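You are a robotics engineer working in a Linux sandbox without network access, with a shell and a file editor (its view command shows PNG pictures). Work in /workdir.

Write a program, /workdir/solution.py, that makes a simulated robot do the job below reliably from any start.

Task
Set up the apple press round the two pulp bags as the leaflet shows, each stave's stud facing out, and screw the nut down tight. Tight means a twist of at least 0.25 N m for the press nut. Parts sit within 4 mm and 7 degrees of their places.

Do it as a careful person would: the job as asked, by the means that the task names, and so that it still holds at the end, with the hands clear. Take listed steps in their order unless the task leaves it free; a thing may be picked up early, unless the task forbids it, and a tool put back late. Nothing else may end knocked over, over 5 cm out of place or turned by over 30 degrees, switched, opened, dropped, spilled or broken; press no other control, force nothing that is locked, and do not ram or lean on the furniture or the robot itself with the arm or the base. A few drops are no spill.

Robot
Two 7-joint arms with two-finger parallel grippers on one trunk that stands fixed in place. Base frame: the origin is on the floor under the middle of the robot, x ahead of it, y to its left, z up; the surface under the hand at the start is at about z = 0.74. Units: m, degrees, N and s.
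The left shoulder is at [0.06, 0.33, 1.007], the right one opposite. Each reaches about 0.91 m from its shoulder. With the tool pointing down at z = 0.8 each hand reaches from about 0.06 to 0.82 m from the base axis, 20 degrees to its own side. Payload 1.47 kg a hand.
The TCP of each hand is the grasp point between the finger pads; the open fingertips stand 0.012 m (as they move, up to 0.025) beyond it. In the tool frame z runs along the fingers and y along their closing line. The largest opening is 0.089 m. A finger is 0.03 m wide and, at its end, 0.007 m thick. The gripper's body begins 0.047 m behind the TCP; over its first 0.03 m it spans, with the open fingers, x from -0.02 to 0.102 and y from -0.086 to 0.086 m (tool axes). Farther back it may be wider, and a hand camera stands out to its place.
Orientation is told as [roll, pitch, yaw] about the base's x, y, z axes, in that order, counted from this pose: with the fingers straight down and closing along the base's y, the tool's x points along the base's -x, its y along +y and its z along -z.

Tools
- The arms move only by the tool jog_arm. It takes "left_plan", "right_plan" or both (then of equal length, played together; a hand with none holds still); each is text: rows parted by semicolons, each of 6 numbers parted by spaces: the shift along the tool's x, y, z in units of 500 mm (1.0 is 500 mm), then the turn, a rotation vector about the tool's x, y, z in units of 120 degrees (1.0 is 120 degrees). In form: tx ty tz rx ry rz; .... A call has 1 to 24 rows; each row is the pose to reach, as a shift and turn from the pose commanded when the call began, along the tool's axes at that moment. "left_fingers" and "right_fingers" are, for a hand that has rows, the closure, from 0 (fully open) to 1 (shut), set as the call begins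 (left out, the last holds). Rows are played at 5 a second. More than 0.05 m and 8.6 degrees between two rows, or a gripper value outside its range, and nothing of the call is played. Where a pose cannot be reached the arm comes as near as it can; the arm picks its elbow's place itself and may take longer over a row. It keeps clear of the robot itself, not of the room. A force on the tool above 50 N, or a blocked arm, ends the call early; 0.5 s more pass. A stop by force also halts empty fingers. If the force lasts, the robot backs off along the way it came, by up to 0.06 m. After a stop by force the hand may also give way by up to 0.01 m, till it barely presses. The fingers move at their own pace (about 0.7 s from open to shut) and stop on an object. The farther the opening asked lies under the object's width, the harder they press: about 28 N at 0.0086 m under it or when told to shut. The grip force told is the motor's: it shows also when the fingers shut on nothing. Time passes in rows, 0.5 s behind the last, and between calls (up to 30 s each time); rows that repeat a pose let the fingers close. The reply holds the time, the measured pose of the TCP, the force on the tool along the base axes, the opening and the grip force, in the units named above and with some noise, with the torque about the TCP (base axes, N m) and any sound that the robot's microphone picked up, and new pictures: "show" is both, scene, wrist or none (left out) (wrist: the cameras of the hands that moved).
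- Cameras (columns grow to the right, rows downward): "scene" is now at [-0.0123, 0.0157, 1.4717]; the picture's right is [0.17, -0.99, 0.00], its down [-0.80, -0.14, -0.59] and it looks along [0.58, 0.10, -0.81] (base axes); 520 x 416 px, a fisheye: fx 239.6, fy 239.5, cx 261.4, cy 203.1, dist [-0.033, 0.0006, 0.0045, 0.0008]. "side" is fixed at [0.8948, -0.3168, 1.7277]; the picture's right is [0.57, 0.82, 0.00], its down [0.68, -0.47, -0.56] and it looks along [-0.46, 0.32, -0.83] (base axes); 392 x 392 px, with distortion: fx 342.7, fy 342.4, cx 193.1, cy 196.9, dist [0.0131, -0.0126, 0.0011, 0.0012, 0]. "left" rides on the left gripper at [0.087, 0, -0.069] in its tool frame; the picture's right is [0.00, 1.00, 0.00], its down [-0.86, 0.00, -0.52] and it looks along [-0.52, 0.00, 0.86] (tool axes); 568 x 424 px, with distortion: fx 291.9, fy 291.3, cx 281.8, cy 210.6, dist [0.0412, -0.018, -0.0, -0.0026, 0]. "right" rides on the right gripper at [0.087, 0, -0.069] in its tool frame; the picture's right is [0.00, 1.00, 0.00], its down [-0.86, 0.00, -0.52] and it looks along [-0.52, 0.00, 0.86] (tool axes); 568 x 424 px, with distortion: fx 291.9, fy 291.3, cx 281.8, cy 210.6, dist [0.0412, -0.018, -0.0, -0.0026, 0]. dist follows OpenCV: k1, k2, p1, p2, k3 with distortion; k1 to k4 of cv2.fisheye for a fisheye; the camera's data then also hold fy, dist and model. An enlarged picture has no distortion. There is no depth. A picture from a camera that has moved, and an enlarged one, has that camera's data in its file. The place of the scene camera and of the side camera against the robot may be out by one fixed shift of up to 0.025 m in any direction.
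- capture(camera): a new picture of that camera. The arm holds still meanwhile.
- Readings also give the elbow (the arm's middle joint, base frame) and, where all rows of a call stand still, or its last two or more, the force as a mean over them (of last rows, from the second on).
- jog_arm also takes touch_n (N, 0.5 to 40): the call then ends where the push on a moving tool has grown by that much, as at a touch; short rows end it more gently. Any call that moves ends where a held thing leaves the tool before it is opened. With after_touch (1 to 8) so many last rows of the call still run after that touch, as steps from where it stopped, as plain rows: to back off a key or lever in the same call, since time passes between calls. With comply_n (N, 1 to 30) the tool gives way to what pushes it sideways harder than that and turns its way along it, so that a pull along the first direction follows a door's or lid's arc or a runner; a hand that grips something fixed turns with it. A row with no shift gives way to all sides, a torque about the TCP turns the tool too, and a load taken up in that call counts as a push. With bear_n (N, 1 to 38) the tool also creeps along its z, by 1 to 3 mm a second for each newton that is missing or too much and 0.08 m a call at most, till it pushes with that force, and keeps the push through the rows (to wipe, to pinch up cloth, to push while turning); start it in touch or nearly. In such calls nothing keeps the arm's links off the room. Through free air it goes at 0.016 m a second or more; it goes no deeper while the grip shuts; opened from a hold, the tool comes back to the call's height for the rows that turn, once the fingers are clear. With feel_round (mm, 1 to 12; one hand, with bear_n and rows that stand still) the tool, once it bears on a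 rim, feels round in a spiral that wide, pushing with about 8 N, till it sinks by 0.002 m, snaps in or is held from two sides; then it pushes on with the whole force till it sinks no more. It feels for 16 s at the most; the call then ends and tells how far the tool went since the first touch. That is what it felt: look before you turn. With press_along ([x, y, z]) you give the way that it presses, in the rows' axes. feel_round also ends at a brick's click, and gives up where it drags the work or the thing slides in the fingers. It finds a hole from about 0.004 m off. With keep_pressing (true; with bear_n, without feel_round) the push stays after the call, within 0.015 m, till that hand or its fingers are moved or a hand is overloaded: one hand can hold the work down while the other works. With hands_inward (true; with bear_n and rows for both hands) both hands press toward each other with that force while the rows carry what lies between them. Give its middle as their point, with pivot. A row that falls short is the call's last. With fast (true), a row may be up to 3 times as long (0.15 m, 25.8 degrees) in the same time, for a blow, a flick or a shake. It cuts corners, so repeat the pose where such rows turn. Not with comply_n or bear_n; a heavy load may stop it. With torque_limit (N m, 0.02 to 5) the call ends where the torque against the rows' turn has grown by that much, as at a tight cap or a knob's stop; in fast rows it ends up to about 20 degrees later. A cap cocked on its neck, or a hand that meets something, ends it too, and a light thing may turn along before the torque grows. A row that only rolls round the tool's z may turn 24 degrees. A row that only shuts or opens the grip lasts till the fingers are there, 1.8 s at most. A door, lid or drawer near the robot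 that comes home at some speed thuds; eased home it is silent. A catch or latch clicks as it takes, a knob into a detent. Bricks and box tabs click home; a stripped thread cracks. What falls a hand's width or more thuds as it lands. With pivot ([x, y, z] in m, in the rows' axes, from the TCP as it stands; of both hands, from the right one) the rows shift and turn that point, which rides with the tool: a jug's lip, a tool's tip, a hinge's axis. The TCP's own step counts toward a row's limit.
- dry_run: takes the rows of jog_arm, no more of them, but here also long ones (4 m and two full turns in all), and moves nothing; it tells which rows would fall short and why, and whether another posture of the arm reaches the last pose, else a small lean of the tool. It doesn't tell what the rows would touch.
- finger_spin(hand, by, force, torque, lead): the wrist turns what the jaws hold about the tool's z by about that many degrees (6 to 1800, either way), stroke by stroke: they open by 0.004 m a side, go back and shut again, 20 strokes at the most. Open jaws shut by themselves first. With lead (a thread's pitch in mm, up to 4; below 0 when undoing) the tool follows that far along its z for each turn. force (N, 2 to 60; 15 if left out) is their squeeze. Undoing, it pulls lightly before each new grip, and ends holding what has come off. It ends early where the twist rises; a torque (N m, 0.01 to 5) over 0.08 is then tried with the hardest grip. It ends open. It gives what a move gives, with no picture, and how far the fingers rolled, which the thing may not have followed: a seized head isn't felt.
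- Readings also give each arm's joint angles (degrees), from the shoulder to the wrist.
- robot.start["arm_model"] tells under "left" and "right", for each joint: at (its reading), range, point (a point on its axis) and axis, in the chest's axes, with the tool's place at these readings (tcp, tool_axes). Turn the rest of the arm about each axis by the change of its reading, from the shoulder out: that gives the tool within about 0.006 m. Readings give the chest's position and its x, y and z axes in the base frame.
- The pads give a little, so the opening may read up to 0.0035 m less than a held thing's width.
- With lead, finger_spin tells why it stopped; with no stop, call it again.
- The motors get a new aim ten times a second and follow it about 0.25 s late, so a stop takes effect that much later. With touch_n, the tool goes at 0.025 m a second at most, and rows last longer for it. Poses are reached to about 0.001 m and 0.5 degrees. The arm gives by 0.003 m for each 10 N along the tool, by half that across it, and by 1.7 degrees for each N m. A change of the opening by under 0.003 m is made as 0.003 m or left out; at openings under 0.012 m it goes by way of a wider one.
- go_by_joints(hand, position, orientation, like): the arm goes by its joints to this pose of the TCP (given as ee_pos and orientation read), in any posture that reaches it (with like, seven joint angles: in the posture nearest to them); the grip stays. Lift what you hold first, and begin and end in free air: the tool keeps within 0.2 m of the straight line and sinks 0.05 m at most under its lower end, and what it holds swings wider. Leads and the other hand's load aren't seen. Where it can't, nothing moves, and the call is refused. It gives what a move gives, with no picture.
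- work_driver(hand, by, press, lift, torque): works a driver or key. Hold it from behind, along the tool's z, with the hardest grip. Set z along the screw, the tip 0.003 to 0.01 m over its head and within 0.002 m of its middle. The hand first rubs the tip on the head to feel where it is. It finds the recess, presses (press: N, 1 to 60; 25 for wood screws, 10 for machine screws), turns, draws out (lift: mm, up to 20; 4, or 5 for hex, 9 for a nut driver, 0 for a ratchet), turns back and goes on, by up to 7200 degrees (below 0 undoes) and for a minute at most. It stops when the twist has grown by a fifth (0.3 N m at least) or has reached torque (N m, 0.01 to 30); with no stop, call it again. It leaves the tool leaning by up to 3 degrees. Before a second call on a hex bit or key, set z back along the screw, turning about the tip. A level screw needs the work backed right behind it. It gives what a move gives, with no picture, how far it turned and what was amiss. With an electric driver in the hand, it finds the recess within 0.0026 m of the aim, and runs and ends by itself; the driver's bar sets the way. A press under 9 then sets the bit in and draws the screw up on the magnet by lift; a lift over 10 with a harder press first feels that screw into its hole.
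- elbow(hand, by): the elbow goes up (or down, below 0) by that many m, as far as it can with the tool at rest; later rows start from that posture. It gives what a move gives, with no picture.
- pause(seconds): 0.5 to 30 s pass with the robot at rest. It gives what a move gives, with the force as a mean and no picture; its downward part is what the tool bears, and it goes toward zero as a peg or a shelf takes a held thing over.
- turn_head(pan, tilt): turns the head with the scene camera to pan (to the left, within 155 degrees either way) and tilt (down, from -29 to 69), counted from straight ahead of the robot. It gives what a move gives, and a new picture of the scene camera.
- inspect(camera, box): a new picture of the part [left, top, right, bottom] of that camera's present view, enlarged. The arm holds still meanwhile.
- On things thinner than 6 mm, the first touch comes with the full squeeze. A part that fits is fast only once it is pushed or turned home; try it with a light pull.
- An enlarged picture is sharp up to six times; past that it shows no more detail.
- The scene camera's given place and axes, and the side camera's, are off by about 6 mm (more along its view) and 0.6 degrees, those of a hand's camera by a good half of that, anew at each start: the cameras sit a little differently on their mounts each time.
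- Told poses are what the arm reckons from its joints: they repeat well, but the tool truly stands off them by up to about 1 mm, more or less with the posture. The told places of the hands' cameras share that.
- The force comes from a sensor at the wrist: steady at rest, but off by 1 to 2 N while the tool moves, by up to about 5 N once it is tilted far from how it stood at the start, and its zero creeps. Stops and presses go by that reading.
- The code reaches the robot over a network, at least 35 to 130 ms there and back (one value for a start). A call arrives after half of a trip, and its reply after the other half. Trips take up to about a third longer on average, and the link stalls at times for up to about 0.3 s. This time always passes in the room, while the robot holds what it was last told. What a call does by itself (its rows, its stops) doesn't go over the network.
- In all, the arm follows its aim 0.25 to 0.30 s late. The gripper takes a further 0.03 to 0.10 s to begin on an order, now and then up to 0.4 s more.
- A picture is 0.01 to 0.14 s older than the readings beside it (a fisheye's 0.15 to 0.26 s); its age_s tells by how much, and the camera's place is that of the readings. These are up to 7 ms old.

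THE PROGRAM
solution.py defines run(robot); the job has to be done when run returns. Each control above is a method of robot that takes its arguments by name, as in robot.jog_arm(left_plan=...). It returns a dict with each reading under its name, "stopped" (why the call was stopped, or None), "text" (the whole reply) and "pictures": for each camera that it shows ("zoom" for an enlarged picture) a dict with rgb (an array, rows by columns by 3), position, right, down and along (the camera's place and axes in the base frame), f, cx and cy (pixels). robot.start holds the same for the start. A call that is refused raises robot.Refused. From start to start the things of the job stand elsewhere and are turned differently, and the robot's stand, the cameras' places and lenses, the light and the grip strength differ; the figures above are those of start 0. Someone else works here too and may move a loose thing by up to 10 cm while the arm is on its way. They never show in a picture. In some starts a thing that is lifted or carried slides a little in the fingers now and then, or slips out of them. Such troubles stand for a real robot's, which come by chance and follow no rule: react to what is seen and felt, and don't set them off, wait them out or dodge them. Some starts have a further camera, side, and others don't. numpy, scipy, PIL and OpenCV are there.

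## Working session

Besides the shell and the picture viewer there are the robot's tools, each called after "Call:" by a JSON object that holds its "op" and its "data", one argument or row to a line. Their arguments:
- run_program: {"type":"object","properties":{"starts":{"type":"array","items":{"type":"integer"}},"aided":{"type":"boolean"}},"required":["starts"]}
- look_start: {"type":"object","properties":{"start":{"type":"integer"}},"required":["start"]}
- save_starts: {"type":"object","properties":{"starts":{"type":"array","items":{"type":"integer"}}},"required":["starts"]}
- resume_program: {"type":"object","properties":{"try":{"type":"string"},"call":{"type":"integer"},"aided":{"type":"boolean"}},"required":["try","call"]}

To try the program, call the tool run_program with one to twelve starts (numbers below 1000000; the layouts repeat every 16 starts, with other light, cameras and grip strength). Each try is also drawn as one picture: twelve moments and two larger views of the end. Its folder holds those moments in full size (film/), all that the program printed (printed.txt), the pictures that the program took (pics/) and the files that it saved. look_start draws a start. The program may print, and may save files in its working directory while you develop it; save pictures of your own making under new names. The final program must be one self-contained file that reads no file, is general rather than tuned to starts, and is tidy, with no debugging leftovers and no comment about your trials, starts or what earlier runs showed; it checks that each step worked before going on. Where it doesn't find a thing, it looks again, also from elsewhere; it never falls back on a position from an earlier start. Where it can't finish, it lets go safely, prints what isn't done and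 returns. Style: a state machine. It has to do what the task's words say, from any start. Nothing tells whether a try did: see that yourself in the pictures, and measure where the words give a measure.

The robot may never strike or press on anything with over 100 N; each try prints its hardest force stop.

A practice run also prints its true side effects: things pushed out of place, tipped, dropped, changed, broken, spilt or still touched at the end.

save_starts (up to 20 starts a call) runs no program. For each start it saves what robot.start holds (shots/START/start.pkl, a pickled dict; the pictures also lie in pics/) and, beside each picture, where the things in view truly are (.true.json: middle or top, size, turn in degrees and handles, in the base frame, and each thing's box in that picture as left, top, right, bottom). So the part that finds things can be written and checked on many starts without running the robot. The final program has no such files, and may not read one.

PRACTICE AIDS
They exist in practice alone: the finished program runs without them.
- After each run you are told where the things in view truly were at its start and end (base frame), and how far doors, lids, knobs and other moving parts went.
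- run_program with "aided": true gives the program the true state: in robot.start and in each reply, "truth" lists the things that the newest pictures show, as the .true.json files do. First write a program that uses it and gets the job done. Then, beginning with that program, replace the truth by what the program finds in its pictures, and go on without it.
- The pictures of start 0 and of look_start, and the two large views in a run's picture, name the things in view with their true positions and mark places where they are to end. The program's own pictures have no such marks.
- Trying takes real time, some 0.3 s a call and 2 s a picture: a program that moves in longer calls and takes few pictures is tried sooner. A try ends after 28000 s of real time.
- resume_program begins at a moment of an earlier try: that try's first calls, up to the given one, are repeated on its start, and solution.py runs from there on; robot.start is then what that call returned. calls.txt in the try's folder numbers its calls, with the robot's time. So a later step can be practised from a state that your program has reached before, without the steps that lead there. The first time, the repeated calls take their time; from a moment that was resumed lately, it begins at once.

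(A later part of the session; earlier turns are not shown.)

```bash
cd /workdir; cat src/g_arms.py
```

```text
# ---------------------------------------------------------------- the arms

DOWN = pose(np.diag([-1.0, 1.0, -1.0]))
DETOURS = sorted(itertools.product((0, -0.1, -0.2, 0.1), (0, -0.12, 0.12), (0.0, 0.06, 0.14, 0.24)), key=np.linalg.norm)
SIDEWAYS = level(circle(1, 8), 0)
SLIDES = list(itertools.product(np.array([0, 5, 10]) * MM, (0, 4, -4, 8, -8, 13, -13, 20, -20, 29, -29)))
PADS = shift(0, 0, 15 * MM)
FREE, CRUISE = 25 * MM, TABLE + 0.09
EASY_REACH, FULL_REACH = 0.63, 0.645
GIVE = np.array([0, 0, 0.3 * MM, np.radians(1.7), np.radians(1.7), 0])


class NoWay(Setback):
    """An arm can't go where it is wanted, though it has touched nothing."""


class Chain:
    """An arm's kinematics, worked out for many postures at once (radians)."""

    STIFFNESS = np.array([0.1, 0.1, 1, 0, 0.3, 0, 0.05])

    def __init__(self, start, side):
        model = start['arm_model'][side]
        chest = pose(np.transpose(start['chest axes']), start['chest position'])
        self.tool = chest @ pose(np.transpose(model['tool_axes']), model['tcp'])
        self.at, (self.low, self.high) = np.radians(model['at']), np.radians(model['range']).T
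        self.points = np.vstack([place(chest, model['point']), self.tool[:3, 3]])
        self.axes = unit(np.array(model['axis']) @ chest[:3, :3].T)
        self.crosses = np.array([np.cross(np.eye(3), axis) for axis in self.axes])

    def forward(self, q):
        """The tool's poses, and a point on each joint's axis with that axis."""
        angle = (q - self.at)[..., None, None]
        turns = np.eye(3) + np.sin(angle) * self.crosses + (1 - np.cos(angle)) * (self.crosses @ self.crosses)
        tools = np.tile(shift(self.points[0]), (len(q), 1, 1))
        points, axes = np.empty((2, len(q), 7, 3))
        R, p = tools[:, :3, :3], tools[:, :3, 3]
        for j in range(7):
            points[:, j], axes[:, j] = p, R @ self.axes[j]
            R = R @ turns[:, j]
            p = p + R @ (self.points[j + 1] - self.points[j])
        tools[:, :3, :3], tools[:, :3, 3] = R @ self.tool[:3, :3], p
        return tools, points, axes

    def crowding(self, q):
        """How far each joint is inside the margin at its range's ends, with its sign."""
        return np.maximum(0, q - self.high + 0.45) - np.maximum(0, self.low + 0.45 - q)

    def strain(self, q):
        return (self.STIFFNESS * q ** 2 + 20 * self.crowding(q) ** 2).sum(-1)

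    def solve(self, goals, q, steps=30, easily=True):
        """Postures near q for the goals, and whether they reach them; easily means with the wrist near and high."""
        for step in range(steps):
            tools, points, axes = self.forward(q)
            spin = Rotation.from_matrix(goals[:, :3, :3] @ tools[:, :3, :3].transpose(0, 2, 1)).as_rotvec()
            miss = np.hstack([goals[:, :3, 3] - tools[:, :3, 3], 0.3 * spin])
            rates = np.concatenate([np.cross(axes, tools[:, None, :3, 3] - points), 0.3 * axes], 2)
            late = step >= steps - 6
            ease = (0 if late else -0.3) * (self.STIFFNESS * q + 5 * self.crowding(q))
            square = rates.transpose(0, 2, 1) @ rates + (1e-5 if late else 1e-3) * np.eye(6)
            wanted = miss - np.einsum('nj,njk->nk', ease, rates)
            change = ease + (rates @ np.linalg.solve(square, wanted[..., None]))[..., 0]
            q = q + change / np.maximum(1, abs(change).max(1, keepdims=True) / 0.4)
            q = np.clip(q, self.low + 0.05, self.high - 0.05)
        span = np.linalg.norm(points[:, 5] - points[:, 1], axis=1)
        within = (span < EASY_REACH) & (points[:, 5, 2] > tools[:, 2, 3]) if easily else span < FULL_REACH
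        return q, within & (np.linalg.norm(miss, axis=1) < MM)

    def postures(self, goals, near):
        """For each goal the best posture and its cost, which is infinite where it is out of reach."""
        goals = np.array(goals).reshape(-1, 4, 4)
        wrist = goals[:, :3, 3] - 0.2 * goals[:, :3, 2] - self.points[0]
        seeds = np.tile([[0, 0, 0, 1.7, 0, 1.4, roll] for roll in (-2.0, 0, 2.0)] + [near], (len(goals), 1, 1))
        seeds[:, :3, 0] = self.axes[0, 2] * np.arctan2(wrist[:, 1:2], wrist[:, :1])
        q, reached = self.solve(np.repeat(goals, 4, 0), seeds.reshape(-1, 7))
        cost = np.where(reached, self.strain(q) + 0.15 * abs(q - near).max(1), np.inf).reshape(-1, 4)
        return q.reshape(-1, 4, 7)[np.arange(len(goals)), cost.argmin(1)], cost.min(1)

    def bones(self, q):
        """Points along the middle of the arm from the shoulder to the wrist."""
        points = self.forward(q)[1][:, [1, 3, 4, 6]]
        share = np.arange(0, 1, 0.2)[:, None, None, None]
        return np.concatenate(points[:, :-1] * (1 - share) + points[:, 1:] * share, axis=1)


def line(start, goal, step=0.04, angle=7.5):
    """Poses in even steps on the straight way to the goal."""
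    x = untwist(inverse(start) @ goal)
    count = int(max(np.linalg.norm(x[:3]) / step, np.degrees(np.linalg.norm(x[3:])) / angle)) + 1
    return [start @ twist(x * k / count) for k in range(1, count + 1)]


def paced(poses, step=0.045, angle=8.0):
    """Rows along a path that start and end gently."""
    lengths = [max(d / step, a / angle) for d, a in map(apart, poses, poses[1:])]
    marks = np.concatenate([[0], np.cumsum(lengths)])
    rows, done, pace = [], 0.0, 0.0
    while done < marks[-1] - 1e-9:
        pace = min(1.0, pace + 0.4, max(0.08, 0.6 * (marks[-1] - done)))
        done = min(done + pace, marks[-1])
        k = min(np.searchsorted(marks, done) - 1, len(lengths) - 1)
        rows.append(poses[k] @ twist(untwist(inverse(poses[k]) @ poses[k + 1]) * (done - marks[k]) / lengths[k]))
    return rows + [poses[-1]]


def finely(poses, step=0.006):
    return [poses[0], *joined(*[line(a, b, step, 3) for a, b in zip(poses, poses[1:])])]


class Mover:
    """A gripper at some opening with what it carries, and the things that both have to keep off."""

    def __init__(self, opening, things, load=()):
        self.things, self.moving = things, [(gripper(whole_mm(opening)), np.eye(4)), *load]

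    def room(self, tool, within, floor=TABLE):
        """The least room all round at a pose of the tool, up to `within`."""
        for solids, hold in self.moving:
            T = tool @ hold
            within = gap(solids, T, self.things, min(within, place(T, solids.corners)[:, 2].min() - floor))
        return within

    def is_free(self, tool):
        """Whether a pose is in free air, where the arm may move fast and by its joints."""
        return self.room(tool, FREE, CRUISE) >= FREE

    def is_clear(self, path, margin, growth=0.2, floor=TABLE):
        """Whether a path keeps the margin, or gains on the room at its ends where that is less."""
        ends = [(T[:3, 3], self.room(T, margin, floor)) for T in (path[0], path[-1])]
        for k in sorted(range(len(path)), key=lambda k: (k % 4 != 1, k)):
            need = min(margin, *(room - MM + growth * np.linalg.norm(path[k][:3, 3] - at) for at, room in ends))
            if self.room(path[k], margin, floor) < need:
                return False
        return True

    def ways_out(self, T):
        """Ways from a pose into free air, the plainest first: straight up, or first some other way."""
        if self.is_free(T):
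            yield [T]
        aslant = [unit(Z + aside * way) for aside in (0.35, 1, 8) for way in SIDEWAYS]
        for growth, ways in ((0.15, [Z, -T[:3, 2]]), (0, [Z, -T[:3, 2]]), (0.15, aslant), (0, aslant)):
            for way in ways:
                if not self.is_clear([*finely([T, shift(way * 0.024) @ T], 0.004), T], 0.003, growth):
                    continue
                for distance in (0,) if way is Z else (0.03, 0.05, 0.08):
                    bend = shift(way * distance) @ T
                    out = next(filter(self.is_free, (raised(bend, h) for h in np.arange(0, 0.23, 0.015))), None)
                    if out is not None and self.is_clear(finely([T, bend, out]), 0.003, growth):
                        yield [T, out] if way is Z else [T, bend, out]
                        break


class Arm:
    """One arm with its gripper and camera. It plans its ways round what the bench knows of."""

    def __init__(self, robot, side, bench):
        self.robot, self.side, self.bench = robot, side, bench
        self.sign = 1 if side == 'left' else -1
        self.other = self.held = self.hold = self.width = None
        self.read(robot.start)
        self.chain, self.camera = Chain(robot.start, side), Camera(robot.start['pictures'][side], self.tool)
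        self.home = self.camera.aimed((0.36, self.sign * 0.52, 1.17), (0.40, self.sign * 0.48, TABLE), 180)

    def read(self, reply):
        def reading(name):
            return np.array(reply[f'{self.side}_{name}'], float)
        axes = Rotation.from_euler('xyz', reading('orientation'), degrees=True).as_matrix()
        self.tool = pose(axes, reading('ee_pos')) @ DOWN
        self.joints = np.radians(reading('joint angles'))
        self.opening, self.wrench = float(reading('opening')), np.append(reading('contact_force'), reading('moment'))
        if self.held:
            self.held.pose = self.tool @ self.hold

    def take(self, part, width):
        self.held, self.hold, self.width = part, inverse(self.tool) @ part.pose, width

    def grips(self, width):
        return width - 4.5 * MM < self.opening < width + 3.5 * MM

    def call(self, control, **arguments):
        try:
            reply = getattr(self.robot, control)(**arguments)
        except self.robot.Refused as refusal:
            raise NoWay(f'{control} was refused: {refusal}') from refusal
        self.read(reply)
        self.other.read(reply)
        for arm in (self, self.other):
            if arm.held and arm.opening < 4 * MM:
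                lost, arm.held = arm.held, None
                self.bench.parts.remove(lost)
                raise Setback(f'the {lost.kind.name} left the {arm.side} hand')
        return reply

    def play(self, rows, opening=None, **options):
        """Plays poses as rows; tells why they were stopped, if they were."""
        if opening is not None:
            options[f'{self.side}_fingers'] = float(np.clip(1 - opening / FULL_OPENING, 0, 1))
        base = self.tool
        for first in range(0, len(rows), 24):
            steps = [untwist(inverse(base) @ row) / np.repeat([0.5, np.radians(120)], 3)
                     for row in rows[first:first + 24]]
            options[f'{self.side}_plan'] = ';'.join(' '.join(f'{v:.6f}' for v in step) for step in steps)
            stopped = self.call('jog_arm', **options)['stopped']
            if stopped:
                return stopped
            base = rows[first + len(steps) - 1]
        return None

    def move(self, *goals, speed=0.2, **options):
        """Moves on straight lines through the goals, in free air."""
        if stopped := self.play(paced([self.tool, *goals], speed / 5), **options):
            raise Setback(f'the {self.side} arm was stopped ({stopped})')
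        if apart(self.tool, goals[-1])[0] > 6 * MM:
            raise NoWay(f'the {self.side} arm fell short')

    def feel(self, goal, force, step=5 * MM, via=()):
        """Moves slowly towards the goal; tells whether it touched something on the way."""
        legs = itertools.pairwise([self.tool, *via, goal])
        return bool(self.play(joined(*[line(a, b, step, 2) for a, b in legs]), touch_n=force))

    def fingers(self, opening):
        self.play([self.tool], opening)

    def picture(self, target=None, radius=None):
        """A picture of everything in sight, or an enlarged one of a ball round the target."""
        if target is None:
            taken = self.robot.capture(camera=self.side)['pictures'][self.side]
        else:
            window = self.camera.window(self.tool, target, radius)
            taken = self.robot.inspect(camera=self.side, box=window)['pictures']['zoom']
        return View(taken, self.camera, self.tool, self.opening)

    @property
    def body(self):
        return gripper(whole_mm(self.opening)), self.tool

    def mover(self, opening=None):
        things = self.bench.bodies(self.held) + [self.other.body]
        load = [(self.held.shape, self.hold)] if self.held else []
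        return Mover(self.opening if opening is None else opening, things, load)

    def link_room(self, postures, other_posture):
        """The links' room to spare from the things on the bench and, if its posture is given, the other arm."""
        bones = self.chain.bones(postures).reshape(-1, 3)
        rooms = [solids.nearest(place(inverse(T), bones), 0.08) - 0.08
                 for solids, T in self.bench.bodies(self.held, self.other.held)]
        if other_posture is not None:
            tools = self.chain.forward(postures)[0]
            hands = np.vstack([tools[:, :3, 3] - 0.08 * tools[:, :3, 2], bones])
            rooms.append(np.linalg.norm(hands[:, None] - self.other.chain.bones(other_posture[None])[0], axis=2).min() - 0.15)
        return min([bones[:, 2].min() - CRUISE, *rooms])

    def links_are_free(self, posture, other_posture=None):
        return self.link_room(posture[None], other_posture) >= 0

    def trace(self, poses, posture, easily=False):
        """The posture in which the arm ends if it follows the poses from the given one; None if it can't."""
        for T in poses:
            (posture,), (reached,) = self.chain.solve(T[None], posture[None], 6, easily)
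            if not reached:
                return None
        return posture

    def way_out(self, mover, T, posture, easily=True):
        """The first of a mover's ways out that the arm can follow, with its last posture."""
        for way in itertools.islice(mover.ways_out(T), 24):
            if (last := self.trace(way[1:], posture, easily)) is not None:
                return way, last
        return None

    def can_swing(self, mover, first, last):
        """Whether the even way between two postures is clear, and within the bounds that go_by_joints keeps."""
        postures = np.linspace(first, last, int(abs(last - first).max() / 0.05) + 2)
        path, points, _ = self.chain.forward(postures)
        ends, wrist = path[[0, -1], :3, 3], points[:, 5, 2]
        off_line = np.linalg.norm(path[:, :3, 3] - np.linspace(*ends, len(path)), axis=1).max()
        if off_line > 0.19 or path[:, 2, 3].min() < ends[:, 2].min() - 0.045:
            return False
        if wrist.min() < min(ends[:, 2].min(), wrist[0]) - 0.015:
            return False
        least = min(0, *(self.link_room(end[None], self.other.joints) for end in (first, last))) - 3 * MM
        return (self.link_room(postures, self.other.joints) > max(least, -0.04)
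                and mover.is_clear(path, FREE - 2 * MM, 0, CRUISE))

    def route(self, goal, posture):
        """Legs to the goal: a pose each, with a posture where the arm is to go by its joints."""
        mover = self.mover()
        if mover.room(goal, MM) < MM or self.link_room(posture[None], self.other.joints) < -0.02:
            return None
        if abs(posture - self.joints).max() < 0.3 and apart(self.tool, goal)[0] < 0.1:
            if mover.is_clear(finely([self.tool, goal]), 0.012):
                return [(goal, None)]
        leave, arrive = (self.way_out(mover, *end, easily=False) for end in ((self.tool, self.joints), (goal, posture)))
        if not leave or not arrive:
            return None
        vias = self.vias(mover, leave[1], arrive[1])
        if vias is None:
            return None
        way_out, way_in = ([(T, None) for T in way] for way in (leave[0][1:], arrive[0][-2::-1]))
        return [*way_out, *vias, (arrive[0][-1], arrive[1]), *way_in]

    def vias(self, mover, first, last):
        """Up to two poses, with their postures, by way of which the arm can swing between two postures."""
        if self.can_swing(mover, first, last):
            return []
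        halfway = np.linspace(first, last, 9)[[4, 2, 6, 0, 8]]
        vias = np.array([shift(by) @ T for by in DETOURS for T in self.chain.forward(halfway)[0]])
        postures, reached = self.chain.solve(vias, np.tile(halfway, (len(DETOURS), 1)), 10)
        starts, ends = [], []
        for via in zip(vias[reached], postures[reached]):
            if mover.room(via[0], 0.04, CRUISE) >= 0.04 and self.links_are_free(via[1], self.other.joints):
                from_first, to_last = self.can_swing(mover, first, via[1]), self.can_swing(mover, via[1], last)
                if from_first and to_last:
                    return [via]
                starts += [via] if from_first else []
                ends += [via] if to_last else []
        for one, two in itertools.product(starts[::len(starts) // 6 + 1], ends[::len(ends) // 6 + 1]):
            if self.can_swing(mover, one[1], two[1]):
                return [one, two]
        return None

    def swing(self, goal, posture):
        """Goes evenly by the joints to a posture; where the robot refuses that, by rows along the same way."""
        angles = Rotation.from_matrix((goal @ DOWN)[:3, :3]).as_euler('xyz', degrees=True)
        try:
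            stopped = self.call('go_by_joints', hand=self.side, position=goal[:3, 3].tolist(),
                                orientation=angles.tolist(), like=np.degrees(posture).tolist())['stopped']
        except NoWay:
            self.move(*self.chain.forward(np.linspace(self.joints, posture, 30)[1:-1])[0], goal)
        else:
            if stopped:
                raise Setback(f'the {self.side} arm was stopped ({stopped})')

    def is_at(self, goal):
        distance, angle = apart(self.tool, goal)
        return distance < 2 * MM and angle < 1

    def follow(self, legs):
        for goal, posture in legs:
            if posture is not None:
                self.swing(goal, posture)
            elif not self.is_at(goal):
                self.move(goal, speed=0.12)

    def travel(self, goals, costs=0.0, postures=None):
        """Goes to the easiest of the goals that it can get to, and returns its index."""
        if postures is None:
            postures, strains = self.chain.postures(goals, self.joints)
            costs = costs + strains
        costs = costs + np.zeros(len(goals))
        for k in np.argsort(costs)[:min(10, np.isfinite(costs).sum())]:
            with contextlib.suppress(NoWay):
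                if postures[k] is not None and (legs := self.route(goals[k], postures[k])):
                    self.follow(legs)
                    return k
        raise NoWay(f'the {self.side} arm has no clear way')

    def leave(self):
        """Gets out into free air; by feel, upwards and towards the shoulder, where the known things leave no way."""
        with contextlib.suppress(NoWay):
            if found := self.way_out(self.mover(), self.tool, self.joints, easily=False):
                self.follow([(T, None) for T in found[0]])
                return
        inwards = unit(self.chain.points[1] - self.tool[:3, 3])
        if self.feel(raised(self.tool, 0.05), 12) or self.feel(shift(0.05 * (inwards + Z)) @ self.tool, 12):
            raise Setback(f'the {self.side} hand is caught')

    def ease_in(self, way, opening):
        """Follows a way, by feel where the room gets scarce; tells how far short of its end it stopped."""
        mover, path = self.mover(opening), finely([self.tool, *way], 0.005)
        near = next((k for k, T in enumerate(path) if mover.room(T, 0.012) < 0.012), len(path) - 1)
        if near > 6:
            self.move(*path[1:near], opening=opening)
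        elif abs(self.opening - opening) > 3 * MM:
            self.fingers(opening)
        self.play(path[near * (near > 6):], touch_n=6)
        return apart(self.tool, way[-1])[0]

    def nudge(self, goal):
        """Makes a small move, and gives the force and the moment at rest."""
        self.play([goal] * 4)
        return self.wrench

    def settle(self, seat, weight):
        """Lowers the load in small steps on to the very middle of its seat, and lets it turn till that bears it."""
        unloaded = self.nudge(self.tool) + weight * np.append(Z, np.cross(seat[:3, 3] - self.tool[:3, 3], Z))
        height, touched = 8 * MM, False
        if self.feel(raised(seat, height + MM) @ inverse(self.hold), 3, 3 * MM):
            return False
        goal = raised(seat, height) @ inverse(self.hold)
        for step in range(36):
            load, off = self.nudge(goal) - unloaded, (self.held.pose - seat)[:3, 3]
            note('    settle', off / MM, load, _truth(self))
            touched = touched or load[2] > -0.8 * weight
            if off[2] < -3 * MM:
                break
            if abs(load[2]) < 0.3 * weight and np.linalg.norm(load[3:5]) < 0.025 * weight:
                return True
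            if touched:
                goal = self.tool @ twist(((GIVE * load).reshape(2, 3) @ self.tool[:3, :3]).ravel())
            else:
                height -= MM * (height > 3.5 * MM or np.linalg.norm(off[:2]) < 0.5 * MM or step > 14)
                goal = raised(seat, height) @ inverse(self.hold)
        return False

    def wipe(self, hanging, middle, by):
        """Wipes what the load rests on away from the middle; the moment tells where that is."""
        force, moment = (self.nudge(raised(self.tool, -MM)) - hanging).reshape(2, 3)
        spot = self.tool[:3, 3] + np.cross(Z, moment) / max(force[2], 1)
        note('    wipe', force, moment, (spot - middle) / MM)
        self.play(line(self.tool, shift(by * unit((spot - middle) * [1, 1, 0])) @ self.tool, 2 * MM))

    def grip(self, part, width):
        """Shuts the fingers on a part, which leaves the other hand if that has it."""
        opening = self.opening
        self.fingers(0)
        if not self.grips(width):
            self.fingers(opening)
            raise Setback(f'the {self.side} hand missed the {part.kind.name}')
        self.other.held = None
        self.take(part, width)

    def release(self, opening):
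        self.held = None
        self.fingers(opening)

    def measure_load(self, *views):
        """Fits how the held part sits in the fingers, in which it may have slid or turned."""
        part, closing = self.held, abs(self.hold[1, :3])
        allowed = spread(*4 - 3.2 * closing, *1.5 + 7 * closing)
        blockers = self.bench.bodies(part) + [self.body] * (views[-1].camera is not self.camera)

        def fitted(sunk, turned_by):
            guess = raised(self.tool, -sunk) @ PADS @ turn(Y, turned_by) @ inverse(PADS) @ self.hold
            return Fit(part.shape, guess, views, allowed, blockers=blockers, play=0.15)
        fit = fitted(0, 0)
        if fit.quality < part.kind.sure + 0.2:
            fit = favouring(fit, itertools.starmap(fitted, SLIDES), 0.08)
        if fit.quality < part.kind.sure + 0.05:
            askew = [fit.pose @ turn(Z, angle) for angle in (0, 12, -12)]
            fit = favouring(fit, [Fit(part.shape, T, views, spread(4, 4, 4, 8, 8, 8), blockers=blockers, play=0.15)
                                  for T in askew], 0.12)
        if fit.quality < part.kind.sure - 0.1:
            raise Setback(f'the {part.kind.name} cannot be made out in the {self.side} hand')
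        part.pose = fit.pose
        self.take(part, self.width)
        return fit

    @property
    def is_home(self):
        return apart(self.tool, self.home)[0] < 0.11

    def go_home(self):
        if not self.is_home:
            self.travel([self.home, raised(self.home, 0.08), shift(0.1, 0, 0) @ self.home], np.arange(3))

    def ready_to_look(self):
        self.other.go_home()
        if self.opening < FULL_OPENING - 3 * MM:
            self.leave()
            if self.mover(FULL_OPENING).room(self.tool, 5 * MM) < 5 * MM:
                self.go_home()
            self.fingers(FULL_OPENING)

    def aim(self, eye, target, yaw):
        """Brings the camera to a point, turned by about yaw; tells whether it could get there."""
        asides = np.array([0, 30, -30, 60, -60, 120, -120, 180])
        try:
            self.travel([self.camera.aimed(eye, target, yaw + aside) for aside in asides], abs(asides) / 20)
        except NoWay:
            return False
        return True

    def look(self, target, sights, distance, costs=0.0):
        """Turns the camera to a target along any of the lines of sight, which point away from it."""
        eyes = [target + distance * unit(sight) for sight in sights]
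        goals = [self.camera.aimed(eye, target, yaw) for eye in eyes for yaw in range(0, 360, 30)]
        mover = self.mover()
        blocked = [0 if mover.is_free(goal) else np.inf for goal in goals]
        return self.travel(goals, np.repeat(costs + np.zeros(len(sights)), 12) + blocked) // 12
```

```bash
cd /workdir; cat src/h_plans.py
```

```text
# ---------------------------------------------------------------- planning

# Each plan names the arm and the part, and the pose and posture in which the tool is to act.
Pick = collections.namedtuple('Pick', 'arm part tool posture way opening grasp')
Drag = collections.namedtuple('Drag', 'arm part tool posture way opening by')
Placing = collections.namedtuple('Placing', 'arm part tool posture opening seat place')
HandOver = collections.namedtuple('HandOver', 'arm part tool posture grasp taker_posture')

PASSING_SLACK, STAND_OFF = 7 * MM, 0.06
STROKE = [turn(Z, a) for a in range(0, 181, 20)]


def cheapest(options, work_out, enough=4):
    """The best cost and plan from options that each begin with what they cost at the least.

    `work_out` takes the rest of an option and gives what it adds to that cost with the plan, or None.
    """
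    best = np.inf, None
    for cost, *option in sorted(options, key=lambda option: option[0]):
        if cost >= best[0] or not enough:
            break
        if found := work_out(*option):
            best, enough = min(best, (cost + found[0], found[1]), key=lambda pair: pair[0]), enough - 1
    return best


@contextlib.contextmanager
def supposing(part, T):
    """Takes a part to be elsewhere for a while."""
    before, part.pose = part.pose, T
    try:
        yield
    finally:
        part.pose = before


def points_down(tool, within):
    return -tool[2, 2] > np.cos(np.radians(within))


def finger_room(part, grasp, things):
    """The tool's pose and the opening with the most room for a grasp, and the cost of what they lack."""
    def room(short, slack):
        tool = backed(part.pose @ grasp.pose, short)
        if place(tool, fingers(whole_mm(grasp.width)).corners)[:, 2].min() < TABLE + 0.8 * MM:
            return 0
        return min(Mover(grasp.width + 2 * by, things).room(tool, 4 * MM, 0) for by in (slack, 0))

    def work_out(short, slack):
        if (found := room(short, slack)) >= MM:
            return 0.25 * (4 - found / MM), (backed(part.pose @ grasp.pose, short), grasp.width + 2 * slack)
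        return None
    slacks = part.kind.slack
    if room(grasp.short, slacks[-1]) < MM:
        return np.inf, None
    return cheapest([((0.08 * short + 0.2 * (slacks[0] - slack)) / MM, short, slack)
                     for short in np.unique(np.linspace(0, grasp.short, 4)) for slack in slacks], work_out)


def can_pass(tool, width, grasp):
    """Whether a hand can come to a grasp while the other holds the part at `tool`, and that one can then leave."""
    hands = [(raised(tool, 2), width + 2 * PASSING_SLACK), (raised(grasp.pose, 2), grasp.width + 2 * PASSING_SLACK)]
    return all(Mover(opening, [(gripper(whole_mm(other_opening)), U)]).room(backed(T, by), 0.007) >= 0.007
               for by in np.linspace(0, STAND_OFF, 4) for (T, opening), (U, other_opening) in (hands, hands[::-1]))


class Planner:
    """Finds ways to take, pass and put down parts. Each method gives a cost and a plan, or infinity and None."""

    def __init__(self, bench, arms):
        self.bench, self.arms, self.failed = bench, arms, []

    def reaches(self, arm, tools):
        """For each pose of the tool a posture and its cost, which is higher where much the same has failed."""
        postures, costs = arm.chain.postures(tools, arm.joints)
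        for T in self.failed:
            differences = abs(np.reshape(tools, (-1, 4, 4)) - T)
            costs += 1.5 * ((differences[:, :3, 3].max(1) < 0.012) & (differences[:, :3, :3].max((1, 2)) < 0.2))
        return zip(postures, costs)

    def approach(self, arm, part, grasp, posture):
        """Works out a pick by one grasp: the way in for the open hand, and a way out with the part."""
        things = self.bench.bodies(part)
        cost, found = finger_room(part, grasp, things)
        if not found or not arm.links_are_free(posture):
            return None
        tool, opening = found
        if part.seat is not None and arm.trace([tool @ turned for turned in STROKE], posture) is None:
            return None
        way_in = arm.way_out(Mover(opening, things + [part.body]), tool, posture)
        load = [] if part.seat is not None else [(part.shape, inverse(tool) @ part.pose)]
        way_out = way_in and arm.way_out(Mover(grasp.width, things, load), tool, posture)
        if not way_out:
            return None
        cost += 0.2 * (len(way_in[0]) > 2) + 0.8 * (len(way_out[0]) > 2)
        return cost, Pick(arm, part, tool, way_in[1], way_in[0][::-1], opening, grasp)

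    def pick(self, parts, seats):
        """Taking one of the parts for one of the seats, or with no seats to lay it aside."""
        @functools.cache
        def seating_cost(arm, grasp):
            only = parts[0] if len(parts) == 1 else None
            return self.seating(arm, parts[0].kind, inverse(grasp.pose), grasp.width, seats, only)[0]

        def onward_cost(arm, part, grasp):
            if grasp in part.kind.setting and seating_cost(arm, grasp) < np.inf:
                return seating_cost(arm, grasp)
            if part.kind is STAVES:
                for taking in STAVE_TOPS:
                    if can_pass(grasp.pose, grasp.width, taking) and seating_cost(arm.other, taking) < np.inf:
                        return 1.2
                if any(can_pass(grasp.pose, grasp.width, taking) for taking in STAVE_BOTTOMS):
                    return 3
            return 8

        def work_out(arm, part, grasp, posture):
            found = self.approach(arm, part, grasp, posture)
            return found and (found[0] + (onward_cost(arm, part, grasp) if seats else 0), found[1])
        ways = [(part, grasp) for part in parts for grasp in part.kind.grasps if points_down(part.pose @ grasp.pose, 60)]
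        tools, options = [part.pose @ grasp.pose for part, grasp in ways], []
        for arm in self.arms if ways else ():
            for (part, grasp), tool, (posture, cost) in zip(ways, tools, self.reaches(arm, tools)):
                cost += grasp.cost + 1 + tool[2, 2] - 8 * (part.middle[2] - TABLE) - 0.3 * arm.other.is_home
                options.append((cost, arm, part, grasp, posture))
        return cheapest(options, work_out, 8)

    def seating(self, arm, kind, hold, width, seats, part):
        """Putting a part that an arm holds so into one of the seats."""
        things = self.bench.bodies(part)

        def work_out(seat, T, tool, posture):
            slacks = [(min(Mover(width + 2 * by, things).room(tool, 3 * MM) for by in (slack, 0)), slack)
                      for slack in (5 * MM, 4 * MM, 3 * MM)]
            room, slack = max(slacks, key=lambda pair: pair[0] + 0.4 * pair[1])
            path = [tool @ turned for turned in (STROKE if kind is NUTS else STROKE[:1])]
            if room < MM or not arm.links_are_free(posture) or arm.trace(path, posture) is None:
                return None
            over = tool @ hold @ shift(kind.entry) @ inverse(hold)
            way_in = arm.way_out(Mover(width, things, [(kind.shape, hold)]), over, posture)
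            if not way_in or not arm.way_out(Mover(width + 2 * slack, things + [(kind.shape, tool @ hold)]), tool, posture):
                return None
            return 0.3 * (3 - room / MM), Placing(arm, part, tool, posture, width + 2 * slack, seat, T)
        strays = [stray.body for stray in self.bench.strays() if stray is not part]
        places = [(seat, T, raised(self.bench.press.pose @ T @ inverse(hold), kind.drop))
                  for seat in seats for T in kind.seats[seat] if gap(kind.shape, self.bench.press.pose @ T, strays, MM) > 0]
        places = [(seat, T, tool) for seat, T, tool in places if points_down(tool, 45)]
        found = self.reaches(arm, [tool for _, _, tool in places]) if places else ()
        return cheapest([(cost + 0.25 * seats.index(seat), seat, T, tool, posture)
                         for (seat, T, tool), (posture, cost) in zip(places, found)], work_out, 3)

    def meeting_spots(self, arm):
        """Poses in the air beside the press for a part that has its top turned towards an arm."""
        middle = self.bench.press.pose[:3, 3]
        return [shift(middle + [-0.1, y, 0.21]) @ turn(Z, arm.sign * towards) @ turn(Y, lean) @ roll
                for y in (0.19, -0.19) for towards in (60, 90, 120) for lean in (0, 25, 50, 75) for roll in turns(30)]

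    def hand_over(self, giver, seats):
        """Passing a stave so that the other hand has it by its top end or, failing that, by its bottom end."""
        part, taker, held_at = giver.held, giver.other, inverse(giver.hold)
        things = self.bench.bodies(part)
        tops = [(grasp.cost + self.seating(taker, STAVES, inverse(grasp.pose), grasp.width, seats, part)[0], grasp)
                for grasp in STAVE_TOPS if can_pass(held_at, giver.width, grasp)]
        takings = sorted([pair for pair in tops if pair[0] < np.inf], key=lambda pair: pair[0])[:6]
        end = np.eye(4) if takings else turn(X, 180)
        takings = takings or [(grasp.cost, grasp) for grasp in STAVE_BOTTOMS if can_pass(held_at, giver.width, grasp)][:8]
        if not takings:
            return np.inf, None
        spots = [T @ end for T in self.meeting_spots(taker)] + [part.pose]
        gives = [(cost - 0.6 * giver.is_at(T @ held_at), T, posture)
                 for T, (posture, cost) in zip(spots, self.reaches(giver, [T @ held_at for T in spots]))]
        pairs = list(itertools.product(sorted(gives, key=lambda give: give[0])[:90], takings))
        takes = self.reaches(taker, [T @ grasp.pose for (_, T, _), (_, grasp) in pairs])

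        def work_out(T, posture, grasp, taker_posture):
            for arm, tool, joints in ((giver, T @ held_at, posture), (taker, T @ grasp.pose, taker_posture)):
                if not all(Mover(0.05, things, [(STAVE, inverse(tool) @ T)]).is_free(backed(tool, by))
                           for by in (0, STAND_OFF)) or arm.trace([backed(tool, STAND_OFF)], joints) is None:
                    return None
            if giver.links_are_free(posture, taker_posture) and taker.links_are_free(taker_posture, posture):
                return 0, HandOver(giver, part, T @ held_at, posture, grasp, taker_posture)
            return None
        return cheapest([(give + taking + take, T, posture, grasp, taker_posture)
                         for ((give, T, posture), (taking, grasp)), (taker_posture, take) in zip(pairs, takes)], work_out)

    def free_spots(self, part):
        """The roomiest spots on the bench among the things, each some way from the others."""
        spots = np.mgrid[-0.3:0.3:0.02, -0.6:0.6:0.02].reshape(2, -1).T + self.bench.press.pose[:2, 3]
        spots = spots[self.bench.spans(spots)]
        rooms = np.min([solids.distance(place(inverse(T), level(spots, TABLE + height)))
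                        for solids, T in self.bench.bodies(part) for height in (0.005, 0.04)], 0)
        chosen = []
        for spot in spots[np.argsort(-rooms)]:
            if len(chosen) < 16 and all(np.linalg.norm(spot - other) > 0.05 for other in chosen):
                chosen.append(spot)
        return chosen

    def clearing(self, arm, seats):
        """Putting what an arm holds on a free spot from where it can go on to one of the seats."""
        part = arm.held
        things = self.bench.bodies(part)

        def work_out(T, tool, posture):
            opening = arm.width + 2 * part.kind.slack[0]
            room = Mover(opening, things, [(part.shape, arm.hold)]).room(tool, 0.03, 0)
            if room < 0.006 or Mover(opening, ()).room(tool, 0, TABLE - 0.006) < 0 or not arm.links_are_free(posture):
                return None
            with supposing(part, T):
                onward = min(self.pick([part], seats)[0], 12) if seats else 0
            return 60 * (0.03 - room) + onward, Placing(arm, part, tool, posture, opening, None, T)
        places = [on_table(*spot, yaw) @ Rest(part.shape, 1, 1, stance).pose for spot in self.free_spots(part)
                  for stance in part.kind.stances for yaw in range(0, 360, 30)]
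        places = [T for T in places if points_down(T @ inverse(arm.hold), 55)]
        tools = [T @ inverse(arm.hold) for T in places]
        found = self.reaches(arm, tools) if tools else ()
        return cheapest([(cost + 1 + tool[2, 2], T, tool, posture)
                         for T, tool, (posture, cost) in zip(places, tools, found)], work_out, 8)

    def drag(self, parts, seats):
        """Drawing one of the parts, with shut fingers on its top, to where it can be taken."""
        def work_out(arm, part, tool, posture):
            things = self.bench.bodies(part)
            way_in = Mover(0, things).room(tool, 4 * MM, 0) >= 4 * MM and arm.way_out(Mover(0, things), tool, posture)
            if not way_in or not arm.links_are_free(posture):
                return None
            mover = Mover(0, things, [(part.shape, inverse(tool) @ part.pose)])

            def leads_on(by):
                if mover.is_clear([*finely([tool, shift(by) @ tool]), tool], 3 * MM, 0, 0):
                    with supposing(part, shift(by) @ part.pose):
                        cost = self.pick([part], seats)[0]
                    return cost < np.inf and (cost, Drag(arm, part, tool, way_in[1], way_in[0][::-1], 0, by))
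                return None
            ways = [way * length for way in level(circle(1, 16, heading(tool)), 0) for length in (0.02, 0.035, 0.05)]
            best = cheapest([(10 * np.linalg.norm(by) - 40 * mover.room(shift(by) @ tool, 0.025, 0), by)
                             for by in ways if self.bench.spans((part.middle + by)[:2]) or by[:2] @ (
                                 self.bench.press.pose[:2, 3] - part.middle[:2]) > 0], leads_on, 2)
            return best[1] and best
        tops = [(part, grasp, next(T for T in (raised(part.pose @ grasp.pose, h) for h in np.arange(0, 0.2, 0.002))
                                   if Mover(0, [part.body]).room(T, MM, 0) >= MM))
                for part in parts for grasp in part.kind.grasps
                if points_down(part.pose @ grasp.pose, 18) and np.ptp(place(part.pose, part.shape.corners)[:, 2]) < 0.045]
        return cheapest([(cost + grasp.cost, arm, part, tool, posture) for arm in (self.arms if tops else ())
                         for (part, grasp, tool), (posture, cost) in zip(tops, self.reaches(arm, [T for *_, T in tops]))],
                        work_out, 2)
```

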